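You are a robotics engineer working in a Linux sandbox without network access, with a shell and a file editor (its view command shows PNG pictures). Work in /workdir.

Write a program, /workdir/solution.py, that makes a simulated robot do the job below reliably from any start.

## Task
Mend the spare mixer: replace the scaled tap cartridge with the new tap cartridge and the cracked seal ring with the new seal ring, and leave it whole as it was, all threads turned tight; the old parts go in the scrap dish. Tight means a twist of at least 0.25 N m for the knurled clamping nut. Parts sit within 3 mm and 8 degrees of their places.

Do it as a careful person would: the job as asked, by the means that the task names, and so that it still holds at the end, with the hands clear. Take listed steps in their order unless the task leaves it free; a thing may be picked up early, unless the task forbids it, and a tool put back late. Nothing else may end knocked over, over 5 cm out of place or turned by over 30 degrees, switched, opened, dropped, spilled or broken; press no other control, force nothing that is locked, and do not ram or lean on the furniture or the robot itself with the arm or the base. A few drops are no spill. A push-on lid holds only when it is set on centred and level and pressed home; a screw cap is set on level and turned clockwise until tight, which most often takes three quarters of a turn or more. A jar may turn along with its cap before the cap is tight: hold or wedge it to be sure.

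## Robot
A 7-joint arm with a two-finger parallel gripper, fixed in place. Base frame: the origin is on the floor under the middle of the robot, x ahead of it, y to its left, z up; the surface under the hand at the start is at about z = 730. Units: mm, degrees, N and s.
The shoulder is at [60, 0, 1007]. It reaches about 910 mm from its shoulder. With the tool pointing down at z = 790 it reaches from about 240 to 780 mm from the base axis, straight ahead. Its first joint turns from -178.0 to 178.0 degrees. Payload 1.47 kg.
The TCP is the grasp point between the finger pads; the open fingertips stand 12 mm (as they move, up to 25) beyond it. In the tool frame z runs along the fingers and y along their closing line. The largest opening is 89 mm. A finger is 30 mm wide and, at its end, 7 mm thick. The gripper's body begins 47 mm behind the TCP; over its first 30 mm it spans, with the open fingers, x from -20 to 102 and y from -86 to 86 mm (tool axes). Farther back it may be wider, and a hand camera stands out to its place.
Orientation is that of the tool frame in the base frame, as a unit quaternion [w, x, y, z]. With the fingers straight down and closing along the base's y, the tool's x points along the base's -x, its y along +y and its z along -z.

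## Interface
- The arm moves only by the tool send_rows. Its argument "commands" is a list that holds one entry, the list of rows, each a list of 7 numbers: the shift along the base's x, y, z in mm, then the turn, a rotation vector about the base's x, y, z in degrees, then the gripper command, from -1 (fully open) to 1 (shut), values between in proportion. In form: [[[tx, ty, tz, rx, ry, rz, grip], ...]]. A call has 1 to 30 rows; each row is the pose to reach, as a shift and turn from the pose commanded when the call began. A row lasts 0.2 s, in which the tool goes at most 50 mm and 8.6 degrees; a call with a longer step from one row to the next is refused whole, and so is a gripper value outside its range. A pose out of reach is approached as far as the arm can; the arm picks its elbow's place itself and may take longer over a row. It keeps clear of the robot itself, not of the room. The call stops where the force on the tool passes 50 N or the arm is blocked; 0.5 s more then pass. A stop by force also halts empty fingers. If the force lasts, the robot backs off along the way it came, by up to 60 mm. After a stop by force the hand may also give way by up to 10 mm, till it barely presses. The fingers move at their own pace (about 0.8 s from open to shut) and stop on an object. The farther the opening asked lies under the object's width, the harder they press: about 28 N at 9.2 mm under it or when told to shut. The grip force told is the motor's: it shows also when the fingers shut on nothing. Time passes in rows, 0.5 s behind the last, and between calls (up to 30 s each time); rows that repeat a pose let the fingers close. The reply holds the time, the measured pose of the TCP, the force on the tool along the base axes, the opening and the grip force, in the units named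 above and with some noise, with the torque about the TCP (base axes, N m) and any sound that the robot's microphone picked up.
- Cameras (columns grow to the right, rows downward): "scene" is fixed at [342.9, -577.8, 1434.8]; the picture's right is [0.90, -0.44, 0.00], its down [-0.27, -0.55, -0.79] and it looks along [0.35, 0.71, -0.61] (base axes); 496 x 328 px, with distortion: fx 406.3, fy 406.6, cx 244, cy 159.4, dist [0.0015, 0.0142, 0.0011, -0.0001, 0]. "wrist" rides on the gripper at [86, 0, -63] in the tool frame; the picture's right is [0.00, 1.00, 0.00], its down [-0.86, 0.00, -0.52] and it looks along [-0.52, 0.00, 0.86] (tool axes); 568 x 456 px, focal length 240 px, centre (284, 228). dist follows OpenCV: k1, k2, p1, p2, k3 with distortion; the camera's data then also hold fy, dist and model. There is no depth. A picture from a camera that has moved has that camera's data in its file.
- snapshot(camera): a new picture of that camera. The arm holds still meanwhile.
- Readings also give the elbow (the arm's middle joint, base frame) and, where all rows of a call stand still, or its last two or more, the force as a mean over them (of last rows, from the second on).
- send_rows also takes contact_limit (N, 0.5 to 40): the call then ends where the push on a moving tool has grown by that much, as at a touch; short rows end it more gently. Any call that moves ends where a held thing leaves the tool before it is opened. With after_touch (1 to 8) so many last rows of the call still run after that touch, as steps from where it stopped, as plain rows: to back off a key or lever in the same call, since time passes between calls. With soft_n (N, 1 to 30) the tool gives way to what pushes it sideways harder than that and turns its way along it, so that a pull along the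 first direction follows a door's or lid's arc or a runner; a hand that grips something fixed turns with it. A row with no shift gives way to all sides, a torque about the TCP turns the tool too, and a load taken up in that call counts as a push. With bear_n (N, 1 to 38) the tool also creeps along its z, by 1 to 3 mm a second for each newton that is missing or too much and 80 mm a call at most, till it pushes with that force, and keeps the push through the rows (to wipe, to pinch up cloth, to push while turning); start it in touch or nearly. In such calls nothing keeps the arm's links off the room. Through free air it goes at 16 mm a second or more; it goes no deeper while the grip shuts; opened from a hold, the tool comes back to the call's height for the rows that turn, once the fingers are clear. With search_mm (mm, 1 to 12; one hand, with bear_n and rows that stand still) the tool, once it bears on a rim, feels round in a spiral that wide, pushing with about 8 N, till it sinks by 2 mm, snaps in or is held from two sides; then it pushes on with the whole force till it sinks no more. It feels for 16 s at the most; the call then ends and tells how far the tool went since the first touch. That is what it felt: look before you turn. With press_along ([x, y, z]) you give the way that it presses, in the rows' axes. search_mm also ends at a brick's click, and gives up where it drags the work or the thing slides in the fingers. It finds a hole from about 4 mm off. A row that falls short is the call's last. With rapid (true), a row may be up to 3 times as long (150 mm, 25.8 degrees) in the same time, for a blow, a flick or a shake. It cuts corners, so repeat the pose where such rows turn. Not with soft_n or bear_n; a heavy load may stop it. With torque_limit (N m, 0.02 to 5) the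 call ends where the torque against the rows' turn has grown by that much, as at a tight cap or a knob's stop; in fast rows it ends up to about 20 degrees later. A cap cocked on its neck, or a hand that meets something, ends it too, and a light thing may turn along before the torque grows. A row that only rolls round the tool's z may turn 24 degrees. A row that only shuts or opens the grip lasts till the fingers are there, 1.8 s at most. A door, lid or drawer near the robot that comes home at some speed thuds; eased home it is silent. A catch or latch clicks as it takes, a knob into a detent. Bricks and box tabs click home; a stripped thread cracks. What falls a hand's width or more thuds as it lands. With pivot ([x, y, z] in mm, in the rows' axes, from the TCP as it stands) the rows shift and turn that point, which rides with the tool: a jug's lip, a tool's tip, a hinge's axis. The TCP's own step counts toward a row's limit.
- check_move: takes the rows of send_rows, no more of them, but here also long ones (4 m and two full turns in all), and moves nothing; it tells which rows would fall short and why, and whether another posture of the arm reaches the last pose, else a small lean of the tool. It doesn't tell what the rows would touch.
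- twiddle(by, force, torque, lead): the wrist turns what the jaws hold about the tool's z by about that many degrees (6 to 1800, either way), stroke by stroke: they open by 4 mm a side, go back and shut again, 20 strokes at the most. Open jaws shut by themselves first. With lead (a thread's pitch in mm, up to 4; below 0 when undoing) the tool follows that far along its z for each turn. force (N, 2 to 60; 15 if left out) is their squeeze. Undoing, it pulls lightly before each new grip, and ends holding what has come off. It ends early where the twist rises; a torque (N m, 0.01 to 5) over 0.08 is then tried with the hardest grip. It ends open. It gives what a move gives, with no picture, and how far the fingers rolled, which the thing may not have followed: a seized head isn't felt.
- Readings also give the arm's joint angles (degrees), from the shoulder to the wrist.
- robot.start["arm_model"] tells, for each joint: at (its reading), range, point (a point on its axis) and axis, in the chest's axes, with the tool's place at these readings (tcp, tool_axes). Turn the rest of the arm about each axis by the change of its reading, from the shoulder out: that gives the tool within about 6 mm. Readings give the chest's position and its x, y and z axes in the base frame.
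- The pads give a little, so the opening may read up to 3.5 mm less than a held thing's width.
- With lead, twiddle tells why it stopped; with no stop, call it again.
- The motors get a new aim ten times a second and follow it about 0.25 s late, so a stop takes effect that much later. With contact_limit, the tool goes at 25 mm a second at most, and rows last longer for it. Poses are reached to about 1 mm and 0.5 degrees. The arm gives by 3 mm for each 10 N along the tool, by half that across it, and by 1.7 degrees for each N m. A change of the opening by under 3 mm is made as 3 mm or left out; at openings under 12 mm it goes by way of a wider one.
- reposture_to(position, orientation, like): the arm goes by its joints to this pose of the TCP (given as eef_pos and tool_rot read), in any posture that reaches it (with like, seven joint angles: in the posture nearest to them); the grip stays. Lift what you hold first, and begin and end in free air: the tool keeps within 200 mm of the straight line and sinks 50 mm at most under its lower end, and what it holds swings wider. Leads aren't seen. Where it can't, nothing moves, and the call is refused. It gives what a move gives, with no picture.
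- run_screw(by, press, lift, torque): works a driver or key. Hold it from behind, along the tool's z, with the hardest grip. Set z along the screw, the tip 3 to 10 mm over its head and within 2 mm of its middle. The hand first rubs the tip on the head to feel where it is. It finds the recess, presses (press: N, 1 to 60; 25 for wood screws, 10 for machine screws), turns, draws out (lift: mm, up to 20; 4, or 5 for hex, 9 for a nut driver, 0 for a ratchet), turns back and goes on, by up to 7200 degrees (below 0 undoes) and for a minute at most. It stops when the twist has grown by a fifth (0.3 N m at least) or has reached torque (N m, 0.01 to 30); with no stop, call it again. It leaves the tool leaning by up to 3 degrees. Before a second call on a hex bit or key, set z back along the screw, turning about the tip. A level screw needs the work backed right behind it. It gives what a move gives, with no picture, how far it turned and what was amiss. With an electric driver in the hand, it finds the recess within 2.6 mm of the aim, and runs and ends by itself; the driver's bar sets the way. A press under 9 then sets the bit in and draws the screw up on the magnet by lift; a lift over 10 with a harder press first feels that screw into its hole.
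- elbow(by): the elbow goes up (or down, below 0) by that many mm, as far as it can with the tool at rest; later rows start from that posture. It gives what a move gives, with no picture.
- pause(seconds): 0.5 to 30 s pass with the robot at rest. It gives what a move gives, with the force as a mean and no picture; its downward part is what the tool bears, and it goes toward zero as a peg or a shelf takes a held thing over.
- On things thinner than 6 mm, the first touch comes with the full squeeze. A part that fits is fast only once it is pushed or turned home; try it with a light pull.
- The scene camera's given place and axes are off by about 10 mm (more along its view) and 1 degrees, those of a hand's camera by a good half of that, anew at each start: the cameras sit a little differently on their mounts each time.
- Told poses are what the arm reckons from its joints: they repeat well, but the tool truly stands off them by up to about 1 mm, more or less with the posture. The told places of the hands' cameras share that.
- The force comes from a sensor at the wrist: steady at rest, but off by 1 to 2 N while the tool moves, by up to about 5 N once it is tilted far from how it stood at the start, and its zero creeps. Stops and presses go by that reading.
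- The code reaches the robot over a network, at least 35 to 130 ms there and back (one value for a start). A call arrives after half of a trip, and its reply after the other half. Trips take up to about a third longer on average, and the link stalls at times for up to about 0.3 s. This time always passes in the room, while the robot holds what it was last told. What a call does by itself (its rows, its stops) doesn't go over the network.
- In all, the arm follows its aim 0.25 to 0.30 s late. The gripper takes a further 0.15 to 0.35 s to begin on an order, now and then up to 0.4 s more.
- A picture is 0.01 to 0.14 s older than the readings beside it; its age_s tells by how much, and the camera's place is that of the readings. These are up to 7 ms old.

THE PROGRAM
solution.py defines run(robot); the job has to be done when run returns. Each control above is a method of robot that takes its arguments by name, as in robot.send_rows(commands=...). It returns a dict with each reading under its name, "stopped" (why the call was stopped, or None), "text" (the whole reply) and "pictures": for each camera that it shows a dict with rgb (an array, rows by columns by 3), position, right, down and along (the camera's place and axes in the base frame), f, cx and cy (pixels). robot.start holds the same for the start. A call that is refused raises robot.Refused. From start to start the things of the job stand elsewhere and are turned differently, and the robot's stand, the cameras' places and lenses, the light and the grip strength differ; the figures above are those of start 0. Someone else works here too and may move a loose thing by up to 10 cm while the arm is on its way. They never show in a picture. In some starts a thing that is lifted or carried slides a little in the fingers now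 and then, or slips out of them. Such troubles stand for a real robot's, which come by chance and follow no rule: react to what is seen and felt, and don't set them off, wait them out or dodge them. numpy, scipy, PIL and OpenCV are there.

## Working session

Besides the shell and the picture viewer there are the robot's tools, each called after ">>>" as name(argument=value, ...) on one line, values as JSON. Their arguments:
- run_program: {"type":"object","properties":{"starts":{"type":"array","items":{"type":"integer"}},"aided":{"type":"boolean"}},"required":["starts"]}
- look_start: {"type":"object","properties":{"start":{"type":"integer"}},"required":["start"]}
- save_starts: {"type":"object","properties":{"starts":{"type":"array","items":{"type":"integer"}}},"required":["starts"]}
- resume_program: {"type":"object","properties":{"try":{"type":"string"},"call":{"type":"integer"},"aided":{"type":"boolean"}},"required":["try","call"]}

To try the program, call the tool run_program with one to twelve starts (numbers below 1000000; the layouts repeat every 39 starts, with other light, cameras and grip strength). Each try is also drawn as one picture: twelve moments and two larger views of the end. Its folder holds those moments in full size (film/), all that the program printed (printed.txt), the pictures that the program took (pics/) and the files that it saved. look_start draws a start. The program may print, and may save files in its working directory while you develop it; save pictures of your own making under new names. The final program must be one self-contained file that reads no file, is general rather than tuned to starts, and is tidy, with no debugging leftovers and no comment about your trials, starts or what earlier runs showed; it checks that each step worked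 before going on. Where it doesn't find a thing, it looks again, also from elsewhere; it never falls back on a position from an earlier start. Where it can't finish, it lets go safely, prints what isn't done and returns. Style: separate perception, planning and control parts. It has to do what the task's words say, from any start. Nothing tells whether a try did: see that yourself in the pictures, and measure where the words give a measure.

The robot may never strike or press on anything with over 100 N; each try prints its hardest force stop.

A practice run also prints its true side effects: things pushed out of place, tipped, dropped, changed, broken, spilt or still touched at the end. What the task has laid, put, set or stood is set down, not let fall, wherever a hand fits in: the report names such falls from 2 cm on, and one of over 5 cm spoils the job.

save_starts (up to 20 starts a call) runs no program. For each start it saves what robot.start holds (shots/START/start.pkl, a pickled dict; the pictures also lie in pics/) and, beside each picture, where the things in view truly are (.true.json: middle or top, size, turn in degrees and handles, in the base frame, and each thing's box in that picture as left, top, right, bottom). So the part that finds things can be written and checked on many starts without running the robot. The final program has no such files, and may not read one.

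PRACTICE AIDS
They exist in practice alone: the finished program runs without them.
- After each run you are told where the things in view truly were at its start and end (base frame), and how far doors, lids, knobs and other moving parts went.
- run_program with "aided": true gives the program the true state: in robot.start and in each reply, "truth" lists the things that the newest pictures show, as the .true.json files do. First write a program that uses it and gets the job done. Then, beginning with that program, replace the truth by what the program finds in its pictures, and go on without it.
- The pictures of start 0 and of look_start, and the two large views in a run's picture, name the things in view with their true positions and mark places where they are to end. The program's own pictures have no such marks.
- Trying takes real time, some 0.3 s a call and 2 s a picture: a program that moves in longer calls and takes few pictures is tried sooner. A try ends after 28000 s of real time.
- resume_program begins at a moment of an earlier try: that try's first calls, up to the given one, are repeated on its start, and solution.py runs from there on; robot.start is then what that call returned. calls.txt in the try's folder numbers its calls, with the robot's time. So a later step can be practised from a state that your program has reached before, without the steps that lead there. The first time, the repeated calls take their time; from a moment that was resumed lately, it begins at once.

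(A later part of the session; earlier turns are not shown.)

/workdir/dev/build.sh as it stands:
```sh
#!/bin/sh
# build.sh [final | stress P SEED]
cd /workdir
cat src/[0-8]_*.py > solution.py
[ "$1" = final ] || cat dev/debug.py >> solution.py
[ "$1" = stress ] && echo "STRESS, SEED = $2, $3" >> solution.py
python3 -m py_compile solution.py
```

```bash
cd /workdir; cat tmp/sheet157.py; ls runs/108_start234 runs/108_start235; ls runs/108_start234/pics | wc -l; sed -n 1,5p runs/108_start234/calls.txt | cut -c1-250; cat dev/exp.py
```

```text
import cv2,glob,sys,numpy as np
run=sys.argv[1]; calls=list(map(int,sys.argv[2].split(',')))
snaps=[int(l.split()[0]) for l in open(f'runs/{run}/calls.txt') if 'snapshot' in l]
files=sorted(glob.glob(f'runs/{run}/pics/*.png'))
print(len(snaps),len(files),files[:4])
off=len(files)-len(snaps)
ims=[]
for c in calls:
    im=cv2.imread(files[snaps.index(c)+off]); im=cv2.resize(im,(320,257)); cv2.putText(im,str(c),(5,20),0,0.7,(0,255,255),2); ims.append(im)
while len(ims)%6: ims.append(np.zeros_like(ims[0]))
cv2.imwrite('tmp/m.png',np.vstack([np.hstack(ims[i:i+6]) for i in range(0,len(ims),6)]))
runs/108_start234:
calls.txt
film
film.png
pics
printed.txt
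solution.py

runs/108_start235:
calls.txt
film
film.png
pics
printed.txt
solution.py
2006
1 2.5 s send_rows
2 2.5 s snapshot
3 7.2 s send_rows
4 10.6 s send_rows
5 10.7 s snapshot
# exp.py RUN CALL script.py : solution.py = program + overlay + beliefs of that moment + script (def exp(job, fitter, arm, world))
import sys,os,pickle,glob,numpy as np
run,call,script=sys.argv[1],int(sys.argv[2]),sys.argv[3]
L=pickle.load(open(f'/workdir/runs/{run}/log.pkl','rb')); e=[x for x in L if x['call']<=call][-1]; nxt=[x for x in L if x['call']>=call][0]
os.system('/workdir/dev/build.sh')
t=lambda a: None if a is None else np.round(a,5).tolist()
state=dict(mount=t(L[-1]['mount']),table=t(e['table']),poses={n:t(p) for n,p in nxt['poses'].items()})
open('/workdir/solution.py','a').write(f'''
STATE={state!r}
{open(script).read()}
def T(*names):
    DBG['job'].fitter.look()
    a=DBG['job'].arm
    say('  tcp',a.tool[:3,3],'w',a.width,'F',a.force,[(n.split()[0],t.get('centre'),t['yaw'],t.get('tilt')) for n,t in DBG['truth'].items() if any(k in n for k in names)])
def _run(robot):
    robot.start=dict(robot.start); robot.start['pictures']=robot.snapshot(camera='wrist')['pictures']
    job=Job(robot); f=job.fitter; f.camera.mount=np.array(STATE['mount']); f.camera.table_colour=np.float32(STATE['table']); f.first_picture=None
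    for t in job.world.things:
        p=STATE['poses'][t.name]
        if p is not None: t.pose=np.array(p); t.last_place=t.middle
    job.arm.grip=1.0 if robot.start['gripper_force']>10 else 1-2*job.arm.width/89
    exp(job,f,job.arm,job.world)
''')
```

View /workdir/runs/108_start234/film.png

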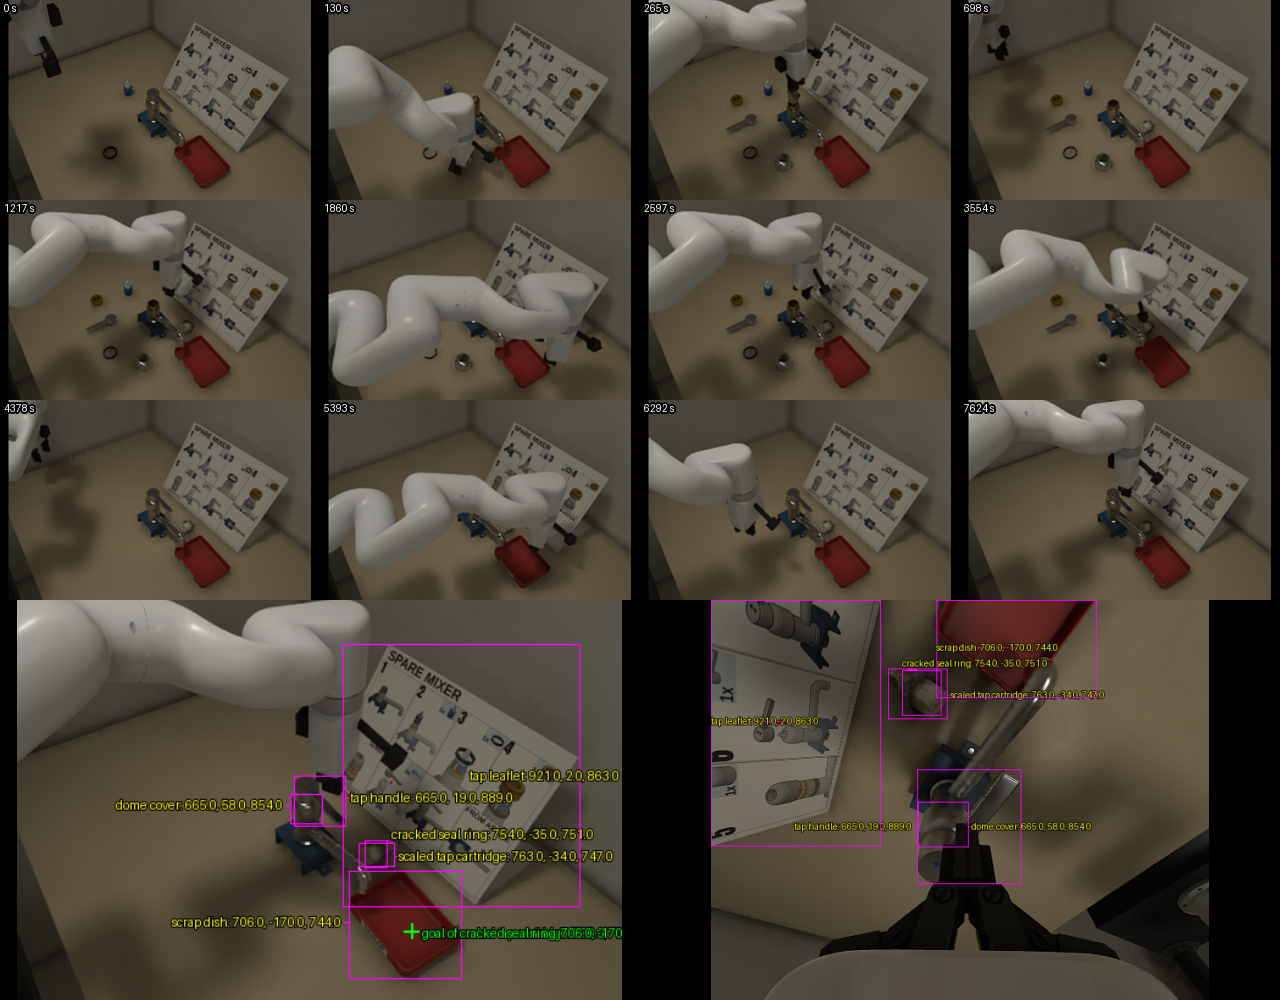

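View /workdir/runs/108_start235/film.png

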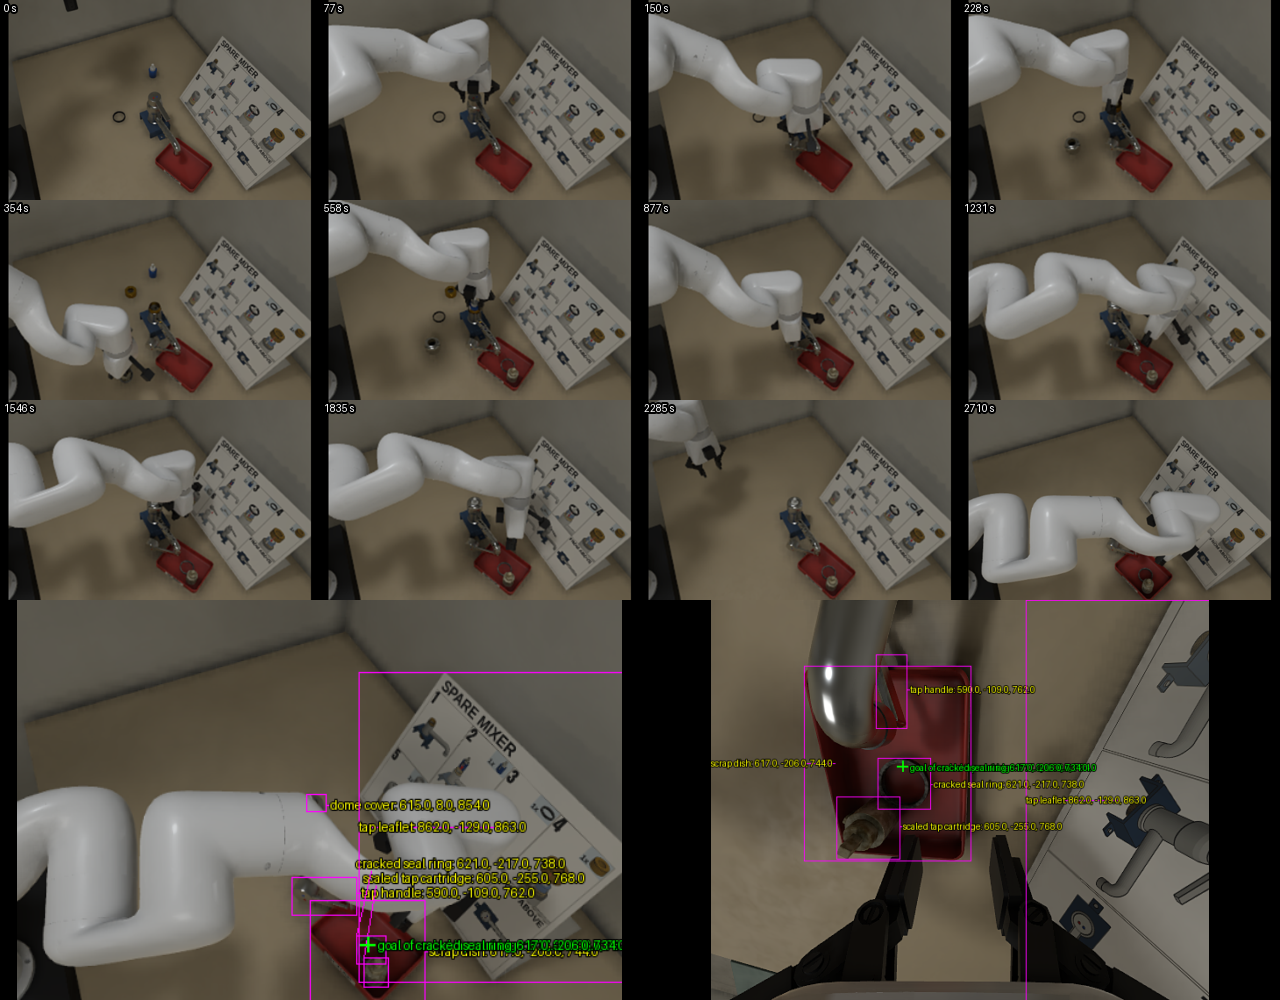

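```bash
cd /workdir; cat src/6_skills.py
```

```text
# =====================================================================================
# Skills
# =====================================================================================

class Fitter:
    """Looks, takes, carries and puts, and keeps the world up to date as it goes."""

    def __init__(self, robot):
        self.arm, self.world = Arm(robot), World()
        self.first_sight = robot.start["pictures"]["wrist"], self.arm.tool, self.arm.width
        self.camera = Camera(*self.first_sight[:2])
        self.load, self.grip = {}, None
        self.shoves, self.fallen = Counter(), set()

    # ----- moving and looking -----

    def hand(self):
        return hand_points(self.arm.width, self.load.items())

    def head_for(self, goal):
        self.arm.follow(route(self.arm.aim, self.arm.roll, goal, self.hand(), self.world.known()))
        self.check_grip()

    def go(self, goal):
        """Bring the hand to a pose in free air."""
        arm = self.arm
        for _ in range(4):
            if arm.is_at(goal):
                return
            if arm.tool[2, 3] > TABLE + 130 and apart(arm.tool, goal) > 60:
                arm.raise_elbow()
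                if arm.is_twisted:
                    self.head_for(high_lookout(heading(arm.tool[:3, 3]), 0))
                    if arm.tool[2, 3] > TABLE + 340:
                        arm.untwist()
            self.head_for(goal)
        if not arm.is_at(goal, 2.5):
            self.world.misses.append(goal)
            raise Trouble("the arm does not get where it should")

    def look(self):
        return self.camera.view(self.arm.picture(), self.arm.tool, self.arm.width, self.load.items())

    def look_at(self, points, distance, bearing=None):
        """Take a picture of the points; the bearing is the camera's, seen from them."""
        def cost(tool, towards):
            aside = 0.0 if bearing is None else abs(wrap(heading(towards) - bearing))
            way = abs(posture(tool).roll - self.arm.roll) + np.linalg.norm(towards)
            return aside + 0.1 * way + 50 * self.world.misses_at(tool)
        self.go(viewpoint(points, distance, self.camera.mount, self.hand(), self.world.known(), cost))
        return self.look()

    def look_round(self, place, distance, bearings):
        """Pictures of a place from bearings that are counted from its far side."""
        bearings = sorted(bearings, reverse=self.arm.roll < 0)
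        return [self.look_at(place[None], distance, heading(place - SHOULDER_AT) + bearing)
                for bearing in bearings]

    def look_round_mixer(self, bearings=(-135, -50, 50, 135)):
        return self.look_round(apply(self.world.mixer.pose, (30, 0, 100)), 230, bearings)

    # ----- finding -----

    def survey(self):
        """Find the mixer from high up, then from close by, and then the card behind it."""
        world, arm, camera = self.world, self.arm, self.camera
        middle = heading(self.first_sight[1][:3, 3]) / 2
        if world.known():
            self.go(high_lookout(middle, np.copysign(125, arm.roll)))
        camera.mount = camera.told_mount
        for thing in world.things:
            thing.pose = None
        views = [camera.view(*self.first_sight)]
        for bearing in (middle, middle - 30, middle + 30):
            for roll in np.copysign(125, arm.roll) * np.array((1, -1)):
                arm.follow([line(arm.aim, high_lookout(bearing, roll), arm.roll)])
                views.append(self.look())
            guess, score = search_table(world.whole, views, world)
            if score >= 0.15:
                break
        else:
            world.mistakes.clear()
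            raise Trouble("the mixer is nowhere to be seen")
        world.assembled_at(camera.calibrate(world.whole.shape, guess, views))
        world.card.pose = search_card(views, world).pose
        close = self.look_round_mixer()
        facing = max((world.mixer.pose @ turn(0, 0, yaw) for yaw in (0, 180)),
                     key=lambda pose: likeness(world.whole, pose, views + close, [], blur=1.2)[0])
        world.assembled_at(camera.calibrate(world.whole.shape, facing, views + close))
        if likeness(world.whole, world.mixer.pose, close, [])[0] < LIKELY:
            world.mistakes.append((world.whole, guess))
            raise Trouble("the mixer does not look as it should")
        world.card.pose = search_card(views, world).pose
        return close

    def sighted(self, thing, views):
        """Update a loose thing's pose from the pictures, and tell whether they show it."""
        for seen in locate(thing, views, self.world):
            if seen.score >= PLAIN or thing.pose is not None and is_near(seen.pose, thing.pose, 15, 60):
                self.world.place(thing, seen.pose)
                return True
            if self.confirmed(thing, seen):
                return True
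        return False

    def confirmed(self, thing, seen):
        """Have a close look at a sighting, with an open mind as to how the thing lies; tell whether it convinces."""
        world, place = self.world, apply(seen.pose, thing.centre)
        with contextlib.suppress(NoWay):
            views = self.look_round(place, 130 + thing.radius, (-100, 0, 100))
            closer = close_sighting(thing, seen.pose, views, world)
            if closer.score < CONVINCING and self.moved_neighbours(thing, place, views):
                closer = close_sighting(thing, seen.pose, views, world)
            if closer.score >= CONVINCING:
                world.place(thing, closer.pose)
                return True
            world.leads.setdefault(thing, []).append(closer)
        world.mistakes.append((thing, seen.pose))
        return False

    def moved_neighbours(self, thing, place, views):
        """Update and give those loose things round a thing's place that are plainly not where they were."""
        world, moved = self.world, []
        for other in world.loose():
            if other is not thing and gaps(place[None], [other], 200)[0] < thing.radius + 15:
                pose, score = best_of(locate(other, views, world))
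                if score >= CONVINCING and np.linalg.norm(apply(pose, other.centre) - other.middle) > 5:
                    world.place(other, pose)
                    moved.append(other)
        return moved

    def find(self, thing, views=()):
        """Find a loose thing: in the pictures at hand, where it was last, and then all over the table.

        If no sighting convinces, the best one has to do.
        """
        world = self.world
        if views and self.sighted(thing, views):
            return
        for place, distance, bearings in hunting_grounds(thing, world):
            with contextlib.suppress(NoWay):
                views = self.look_round(place, distance, bearings)
                if any(self.confirmed(thing, seen) for seen in locate(thing, views, world, HINT)):
                    return
        world.mistakes.clear()
        pose, score = best_of(world.leads.pop(thing, []))
        if score < LIKELY:
            raise Trouble(f"the {thing.name} is nowhere to be seen")
        world.place(thing, pose)

    def find_rib(self, cartridge):
        """Look at a standing cartridge's sides, one after the other, until its rib shows."""
        views, tried, others = [], [], self.world.around(cartridge)
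        for _ in range(5):
            views.append(self.look_at(cartridge.points[::20], 170, tried[-1] if tried else None))
            before = cartridge.pose
            self.find(cartridge, views[-1:])
            if apart(before, cartridge.pose) > 8:
                views, tried = views[-1:], []
            self.sighted(cartridge, views)
            cartridge.pose, contrast = keyed_pose(cartridge, views, others)
            sides = [cartridge.pose @ turn(0, 0, side) for side in SIDES]
            unseen = [heading(-pose[:3, 1]) for pose in sides if rib_contrast(pose, views, others) is None]
            unseen = [side for side in unseen if all(abs(wrap(side - bearing)) > 45 for bearing in tried)]
            if contrast > 0.55 or not unseen:
                return
            tried.append(unseen[0])

    def found_on_cartridge(self, ring, cartridge):
        """See how a ring sits round a standing cartridge, and tell whether it is there."""
        world, views, fixed = self.world, [], self.world.on_mixer(cartridge)
        expected = None if ring_height(ring, cartridge) is None else heading(ring.middle - cartridge.middle)
        ring.pose = None
        for bearings in ((-70, 70), (0,), (140,)):
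            views += self.look_round(apply(cartridge.pose, (0, 0, 35)), 160, bearings)
            if not fixed:
                self.sighted(cartridge, views)
            elif ring_is_seated(world.mixer, views):
                world.note_seated(ring)
                return True
            perches = HOOKED + (ON_NECK if fixed else ON_FLOOR)
            pose, score = ring_on(cartridge.pose, ring, perches, expected, views, world.around())
            if score >= SURE:
                world.place(ring, pose)
                return True
        return False

    def found_round_fallen(self, ring, cartridge):
        """Look for a ring round a cartridge that has fallen over, and tell whether it is there."""
        views, ring.pose = self.look_round(cartridge.middle, 160, (-100, 0, 100)), None
        pose, score = ring_round(cartridge.pose, ring, views, self.world.around())
        if score >= SURE:
            self.world.place(ring, pose)
        return score >= SURE

    def found_by_mixer(self, part):
        """Look for a part on top of the mixer and round its foot, and tell whether it is there."""
        world = self.world
        yaw = heading((world.mixer.pose if part.pose is None else part.pose)[:3, 0])
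        views = self.look_round(apply(world.mixer.pose, (0, 0, 130)), 190, (-100, 0, 100))
        part.pose = None
        if world.partner(part) and ring_is_seated(world.mixer, views):
            world.note_seated(part)
            return True
        above, below = pose_on_mixer(part, yaw, views, world), best_of(locate(part, views, world, HINT))
        if below.score > above.score and self.confirmed(part, below):
            return True
        if world.partner(part):
            there = above.score >= SURE and apart(above.pose, world.seat(part)) >= 4
        else:
            there = above.score >= HINT
        if there:
            world.place(part, above.pose)
        return there

    def retrieve(self, part):
        """Find a part that is astray: round its cartridge, on the mixer, or on the table."""
        world, cartridge = self.world, self.world.partner(part)
        if part not in world.astray:
            return

        def fell_on(thing, height):
            away = part.last_place - thing.pose[:3, 3]
            return away[2] > height and np.hypot(*away[:2]) < 100
        if cartridge and cartridge.pose is not None:
            if tilt_of(cartridge.pose) < 20 and fell_on(cartridge, 0) and self.found_on_cartridge(part, cartridge):
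                return
            if tilt_of(cartridge.pose) > 50 and self.found_round_fallen(part, cartridge):
                return
        if not (fell_on(world.mixer, 90) and self.found_by_mixer(part)):
            try:
                self.find(part)
            except Trouble:
                if not self.found_by_mixer(part):
                    self.review()
                    raise

    # ----- taking -----

    def check_grip(self):
        if self.load and self.arm.width < max(self.grip.width - 5, 1.5):
            raise Lost("the fingers have lost their hold")

    def grasp(self, part, grip, tool):
        """Close the fingers on a part that is known to be where the tool pose expects it."""
        entry = backed_off(tool, part, grip.opening)
        self.arm.open(grip.opening)
        self.go(entry)
        self.arm.feel(tool, 5, 3.0)
        if self.arm.is_at(tool, 4.5):
            self.arm.shut()
            if abs(self.arm.width - grip.width) < 3.5:
                self.load, self.grip, part.pose = {part: hold_of(part, grip, self.arm.tool)}, grip, None
                self.shoves[part] = 0
                self.fallen.discard(part)
                return
            self.arm.open(grip.opening)
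        self.arm.feel(entry, 10, 4.0)
        self.world.mistakes.append((part, part.pose))
        self.world.misses.append(tool)
        self.world.doubt(part, part.pose)
        raise Trouble(f"the fingers did not get hold of the {part.name}")

    def grasp_in_place(self, part, grip):
        """Take hold of a part that is on the mixer: along its axis, unless it leans too far for that."""
        world = self.world
        plans = ((grip, tool) for _, tool in grasps(part, grip, (0,), world))
        slanting = (transfer(part, free_spots(part, world, rest), world) for rest in part.rests)
        plan = next(filter(None, itertools.chain(plans, slanting if tilt_of(part.pose) > 10 else ())), None)
        if plan is None:
            world.doubt(part, part.pose)
            raise Trouble(f"the hand can't get at the {part.name}")
        self.grasp(part, *plan)

    def take(self, part, goals, identify=None):
        """Pick a loose part up so that it can go to one of the goals; tell whether there is such a way.

        Where its turn takes several looks to identify, or seems different at each look, the turn that
        was planned with holds for as long as the part stays in its place.
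        """
        for looks in range(4):
            plan = transfer(part, goals, self.world)
            if plan is None:
                return False
            (grip, tool), planned = plan, part.pose
            self.arm.open(grip.opening)
            self.go(low_lookout(backed_off(tool, part, grip.opening), self.hand(), self.world.known()))
            self.find(part, [self.look()])
            if (identify or looks > 1) and apart(planned, part.pose) < 4:
                part.pose = shift((part.pose - planned)[:3, 3]) @ planned
            if is_near(planned, part.pose, 6, 12):
                self.grasp(part, grip, part.pose @ inverse(planned) @ tool)
                self.lift_clear()
                return True
            if identify:
                identify(part)
        raise Trouble(f"the {part.name} does not stay in its place")

    def shove(self, part):
        """Push a loose part that can't be taken as it lies, farther each time; tell whether there is a way."""
        arm, world, planned = self.arm, self.world, part.pose
        self.shoves[part] += 1
        plan = shoving(part, world, 30 * self.shoves[part])
        if plan is None:
            return False
        arm.shut()
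        self.go(low_lookout(plan[0], self.hand(), world.known()))
        self.find(part, [self.look()])
        if is_near(planned, part.pose, 6, 12):
            entry, start, end = (shift((part.pose - planned)[:3, 3]) @ tool for tool in plan)
            self.go(entry)
            if arm.feel(start, 8, 3.0):
                arm.feel(end, 8, 3.0)
            gone = shift((arm.tool - start)[:3, 3] * (1, 1, 0))
            arm.feel(shift(-6 * unit((end - start)[:3, 3])) @ gone @ entry, 10, 4.0)
            world.doubt(part, gone @ part.pose)
            self.go(low_lookout(arm.aim, self.hand(), world.known()))
            part.pose = None
            self.find(part, [self.look()])
        return True

    def lift_clear(self):
        """Raise what is held out of whatever it stood in, and work it loose where it catches."""
        arm = self.arm
        clear = shift(0, 0, 12) @ arm.aim
        if self.world.off_axis(clear[:3, 3]) < 45:
            clear = over_stack(clear, self.load.items(), self.world)
        for _ in range(5):
            if arm.feel(clear, 8, 3.0) or not arm.stopped:
                self.check_grip()
                return
            arm.wriggle(10)
        raise Trouble("what the hand holds is stuck")

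    def check_hold(self, view):
        """See whether the part has slid in the fingers; the handle also shows how far it has rolled."""
        (part, hold), others = next(iter(self.load.items())), self.world.around()
        pose = held_pose(part, self.arm.tool, hold, view, others).pose
        if part is self.world.handle:
            seen = handle_near(part, pose, ANYHOW, [view], others)
            if seen.score > SURE:
                pose = pose @ turn(0, 0, heading((inverse(pose) @ seen.pose)[:3, 0]))
        slide = inverse(self.arm.tool) @ pose @ inverse(hold)
        self.load = {thing: slide @ held for thing, held in self.load.items()}

    def regrip(self, roll):
        """Take a new grip on a part that stays where it is, with the wrist at this roll."""
        self.arm.open(self.grip.width + 11)
        self.arm.spin(self.arm.roll - roll)
        self.arm.shut()
        self.check_grip()

    def let_go(self):
        """Give up the hold: set down whatever is still between the fingers, and get the hand clear."""
        arm, world, load, self.load = self.arm, self.world, self.load, {}
        arm.pause()
        for part, hold in load.items():
            world.doubt(part, arm.tool @ hold)
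            part.pose = part.pose if world.on_mixer(part) else None
        if arm.width > 2.5:
            with contextlib.suppress(Lost):
                arm.feel(shift(0, 0, TABLE - lowest(arm.aim, self.hand())) @ arm.aim, 3, 3.0)
        if arm.width <= 2.5:
            self.fallen.update(load)
        arm.open(self.grip.opening)
        arm.feel(pulled_in(arm.aim @ shift(0, 0, -40)), 10, 4.0)

    # ----- putting -----

    def tool_for(self, goal):
        """The tool pose that has the held part at the goal."""
        return goal @ inverse(next(iter(self.load.values())))

    def choose_goal(self, goals):
        part, hold = next(iter(self.load.items()))
        return best_goal(part, self.grip, inverse(hold), goals, self.world)[1]

    def release(self, opening=None):
        """Let go of what is held and draw the hand back."""
        tool, load, self.load = self.arm.tool, self.load, {}
        for thing, hold in load.items():
            self.world.doubt(thing, tool @ hold)
        self.arm.open(opening or self.grip.opening)
        self.arm.feel(backed_off(self.arm.aim, next(iter(load)), self.grip.opening), 10, 4.0)

    def put(self, goals):
        """Set the held part down at the best of the goals that the function gives; tell whether it can."""
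        part, world = next(iter(self.load)), self.world
        for slack in (10, 10, 20, 20):
            goal = self.choose_goal(goals())
            if goal is None:
                return False
            self.go(low_lookout(shift(0, 0, 30) @ self.tool_for(goal), self.hand(), world.known()))
            view, dish = self.look(), world.dish.pose
            self.check_hold(view)
            if world.within_dish(goal[:3, 3]) > 0:
                self.find(world.dish, [view])
                if not is_near(dish, world.dish.pose, 5, 5):
                    continue
            tool = self.tool_for(goal)
            self.go(shift(0, 0, 30) @ tool)
            free = (self.arm.feel(shift(0, 0, 10) @ tool, 4, 3.0)
                    and self.arm.feel(shift(0, 0, -12) @ tool, 3, 1.0))
            if not free and self.arm.tool[2, 3] < tool[2, 3] + slack:
                self.release()
                part.pose = None if part.poised and tilt_of(goal) > 30 else goal
                self.find(part, [self.look()])
                return True
            self.lift_clear()
            self.review()
        raise Trouble(f"the {part.name} can't be set down")

    def park(self):
        """Set the held part down on the open table: upright if the hold allows, at the worst as it hangs."""
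        part, hold = next(iter(self.load.items()))
        for rest in (*part.rests, part.laid(DOWN @ shift(-hold[:3, 3]) @ hold)):
            if self.put(lambda: free_spots(part, self.world, rest)):
                return
        raise Lost(f"there is no place to reach with the {part.name}")

    def review(self):
        """Look anew at all that lies loose."""
        views = self.look_round_mixer()
        for thing in self.world.loose():
            self.sighted(thing, views)

    # ----- fitting -----

    def set_on(self, goals, slack, force, width):
        """Lower the held part to within the slack of a goal on the mixer; give the tool pose that has it there.

        Where it does not go on, it is put aside for a fresh grip.
        """
        part = next(iter(self.load))
        for _ in range(2):
            goal = self.choose_goal(goals)
            if goal is None:
                break
            self.go(over_stack(self.tool_for(goal), self.load.items(), self.world))
            self.check_hold(self.look())
            tool = self.tool_for(goal)
            self.go(over_stack(tool, self.load.items(), self.world))
            if self.lower_onto(tool, slack, force, width):
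                return tool
            self.lift_clear()
        self.park()
        raise Trouble(f"the {part.name} does not go on the mixer")

    def sink(self, tool, force=4.0):
        """Go straight down to a touch; give how far that is short of the tool pose."""
        self.arm.feel(shift(0, 0, tool[2, 3] - 3 - self.arm.aim[2, 3]) @ self.arm.aim, force)
        return self.arm.tool[2, 3] - tool[2, 3]

    def lower_onto(self, tool, slack, force, width):
        """Lower the held part to within the slack of its place, feeling for the way where it sticks."""
        for _ in range(3):
            if self.sink(tool) <= slack:
                return True
            self.arm.search(force, width)
        return self.arm.tool[2, 3] - tool[2, 3] <= slack

    def hop_down(self, tool):
        """Lower a ring round a loose cartridge, which a push would drag: where it catches, try beside."""
        across = unit(tool[:3, 0] * (1, 1, 0))
        for x, y in ((2, 0), (-2, 0), (0, 1.8), (0, -1.8), (4, 0), (-4, 0), (0, 0)):
            if self.sink(tool, 2.5) < 10:
                return
            self.arm.lift(4)
            height = self.arm.aim[2, 3] - tool[2, 3]
            self.arm.move(line(self.arm.aim, shift(x * across + y * np.cross(UP, across) + height * UP) @ tool))

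    def key_in(self, tool):
        """Press a cartridge that sits on its rib and turn it, until the rib drops into its slot."""
        arm, stops = self.arm, 0
        arm.lift(-5, 1.0)
        for sweep in (-12, *18 * [21]):
            if arm.roll < -140:
                arm.lift(5)
                self.regrip(arm.roll + 270)
                arm.lift(-5, 1.0)
            pressed_at = arm.tool[2, 3]
            stops = 0 if arm.spin(sweep, step=0.7, torque_limit=0.2) else stops + 1
            if stops:
                arm.spin(-2.5 * np.sign(sweep))
            if stops == 2 or arm.tool[2, 3] < pressed_at - 1.5:
                break
            if stops:
                arm.lift(pressed_at - arm.tool[2, 3] - 3.5, 1.0)
        self.sink(tool)

    def way_down(self, ring, cartridge):
        """The plan for leading a ring down the cartridge that it is caught on, if there is one."""
        world = self.world
        bottom = world.seat(ring)[2, 3] if world.on_mixer(cartridge) else cartridge.pose[2, 3] + RING_DROP
        return levelling(ring.pose, cartridge.pose, bottom, world.known(ring, cartridge), 1)

    def lead_down(self, ring, cartridge):
        """Take a ring that is caught on a cartridge from outside, level it and lead it down."""
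        plan = self.way_down(ring, cartridge)
        if plan is None:
            self.world.doubt(ring, ring.pose)
            raise Trouble(f"the hand can't get at the {ring.name}")
        _, tool, *way, last = plan[1]
        self.grasp(ring, ROUND_GRIP, tool)
        for station in way:
            self.arm.move(line(self.arm.aim, station, step=3.0, turning=4.0))
        if self.world.on_mixer(cartridge):
            self.lower_onto(last, 2.5, 5, 2.5)
        else:
            self.hop_down(last)
        self.release()
```

```bash
cd /workdir; grep snapshot runs/108_start234/calls.txt | sed -n '14,62p' | awk '{printf "%s(%ds) ", $1,$2}'; echo; grep snapshot runs/108_start235/calls.txt | awk '{printf "%s(%ds) ", $1,$2}' | cut -c1-2600; ls runs/108_start234/pics | head -3
```

```text
80(211s) 86(221s) 97(245s) 99(250s) 110(282s) 112(289s) 114(293s) 116(297s) 118(310s) 120(318s) 122(322s) 124(326s) 126(337s) 129(343s) 131(356s) 133(359s) 135(364s) 137(382s) 140(388s) 142(402s) 144(406s) 146(410s) 148(422s) 151(429s) 153(439s) 155(442s) 157(446s) 159(459s) 162(465s) 165(480s) 167(484s) 169(488s) 171(504s) 175(511s) 178(526s) 180(529s) 182(532s) 184(556s) 187(562s) 190(578s) 193(585s) 196(595s) 198(598s) 200(602s) 203(626s) 205(629s) 207(642s) 210(648s) 212(659s) 
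2(2s) 5(10s) 8(24s) 10(28s) 12(31s) 15(38s) 17(50s) 19(54s) 21(58s) 35(97s) 38(104s) 40(108s) 42(112s) 45(135s) 47(141s) 50(147s) 52(149s) 60(192s) 66(203s) 97(278s) 103(288s) 114(311s) 116(316s) 125(349s) 131(360s) 133(362s) 135(367s) 147(395s) 149(400s) 152(406s) 157(420s) 163(432s) 166(447s) 172(460s) 178(473s) 181(483s) 186(498s) 188(500s) 194(512s) 197(521s) 199(526s) 202(535s) 204(539s) 209(551s) 216(571s) 222(583s) 229(599s) 231(604s) 243(632s) 245(637s) 254(656s) 260(668s) 295(763s) 301(776s) 315(872s) 322(890s) 324(897s) 326(900s) 328(904s) 331(926s) 333(931s) 335(935s) 337(938s) 339(958s) 342(963s) 344(967s) 346(971s) 348(1004s) 350(1010s) 353(1023s) 355(1027s) 357(1030s) 360(1053s) 363(1089s) 366(1097s) 369(1131s) 372(1136s) 375(1171s) 378(1177s) 381(1212s) 384(1218s) 386(1220s) 393(1234s) 395(1240s) 397(1244s) 399(1248s) 401(1280s) 404(1317s) 407(1327s) 410(1361s) 412(1392s) 419(1410s) 421(1416s) 423(1417s) 426(1425s) 430(1452s) 432(1460s) 434(1465s) 436(1469s) 439(1504s) 441(1536s) 448(1553s) 450(1562s) 452(1566s) 454(1568s) 458(1598s) 460(1600s) 462(1602s) 465(1609s) 468(1616s) 471(1623s) 474(1631s) 477(1638s) 480(1645s) 483(1652s) 485(1654s) 487(1660s) 489(1662s) 496(1679s) 499(1687s) 501(1691s) 503(1695s) 506(1732s) 508(1768s) 510(1803s) 513(1836s) 519(1853s) 521(1860s) 523(1863s) 525(1868s) 528(1888s) 530(1890s) 538(1907s) 540(1914s) 542(1917s) 544(1921s) 547(1947s) 549(1953s) 551(1959s) 553(1963s) 555(1967s) 557(1999s) 559(2006s) 561(2008s) 564(2014s) 566(2032s) 568(2038s) 571(2052s) 573(2057s) 575(2067s) 577(2070s) 579(2075s) 582(2096s) 586(2103s) 588(2113s) 591(2120s) 593(2123s) 596(2148s) 600(2155s) 602(2169s) 604(2172s) 606(2176s) 608(2196s) 610(2200s) 613(2212s) 615(2214s) 618(2221s) 620(2252s) 623(2258s) 626(2271s) 629(2277s) 632(2289s) 634(2293s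) 636(2297s) 638(2318s) 641(2324s) 643(2334s) 645(2338s) 647(2342s) 650(2377s) 653(2383s) 656(2395s) 658(2398s) 660(2404s) 663(2425s) 668(2433s) 671(2448s) 675(2455s) 677(2466s) 679(2473s) 681(2476s) 684(2514s) 687(2523s) 689(2531s) 691(2533s) 698(2545s) 700(2550s) 702(2554s) 704(2558s) 706(2583s) 714(2601s) 716(2607s) 719(2612s) 721(2615s) 724(2644s) 726(2655s) 728(2661s) 730(2664s) 732(2669s) 736(2694s) 739(2698s) 
000_scene.json
000_scene.png
000_wrist.json
```

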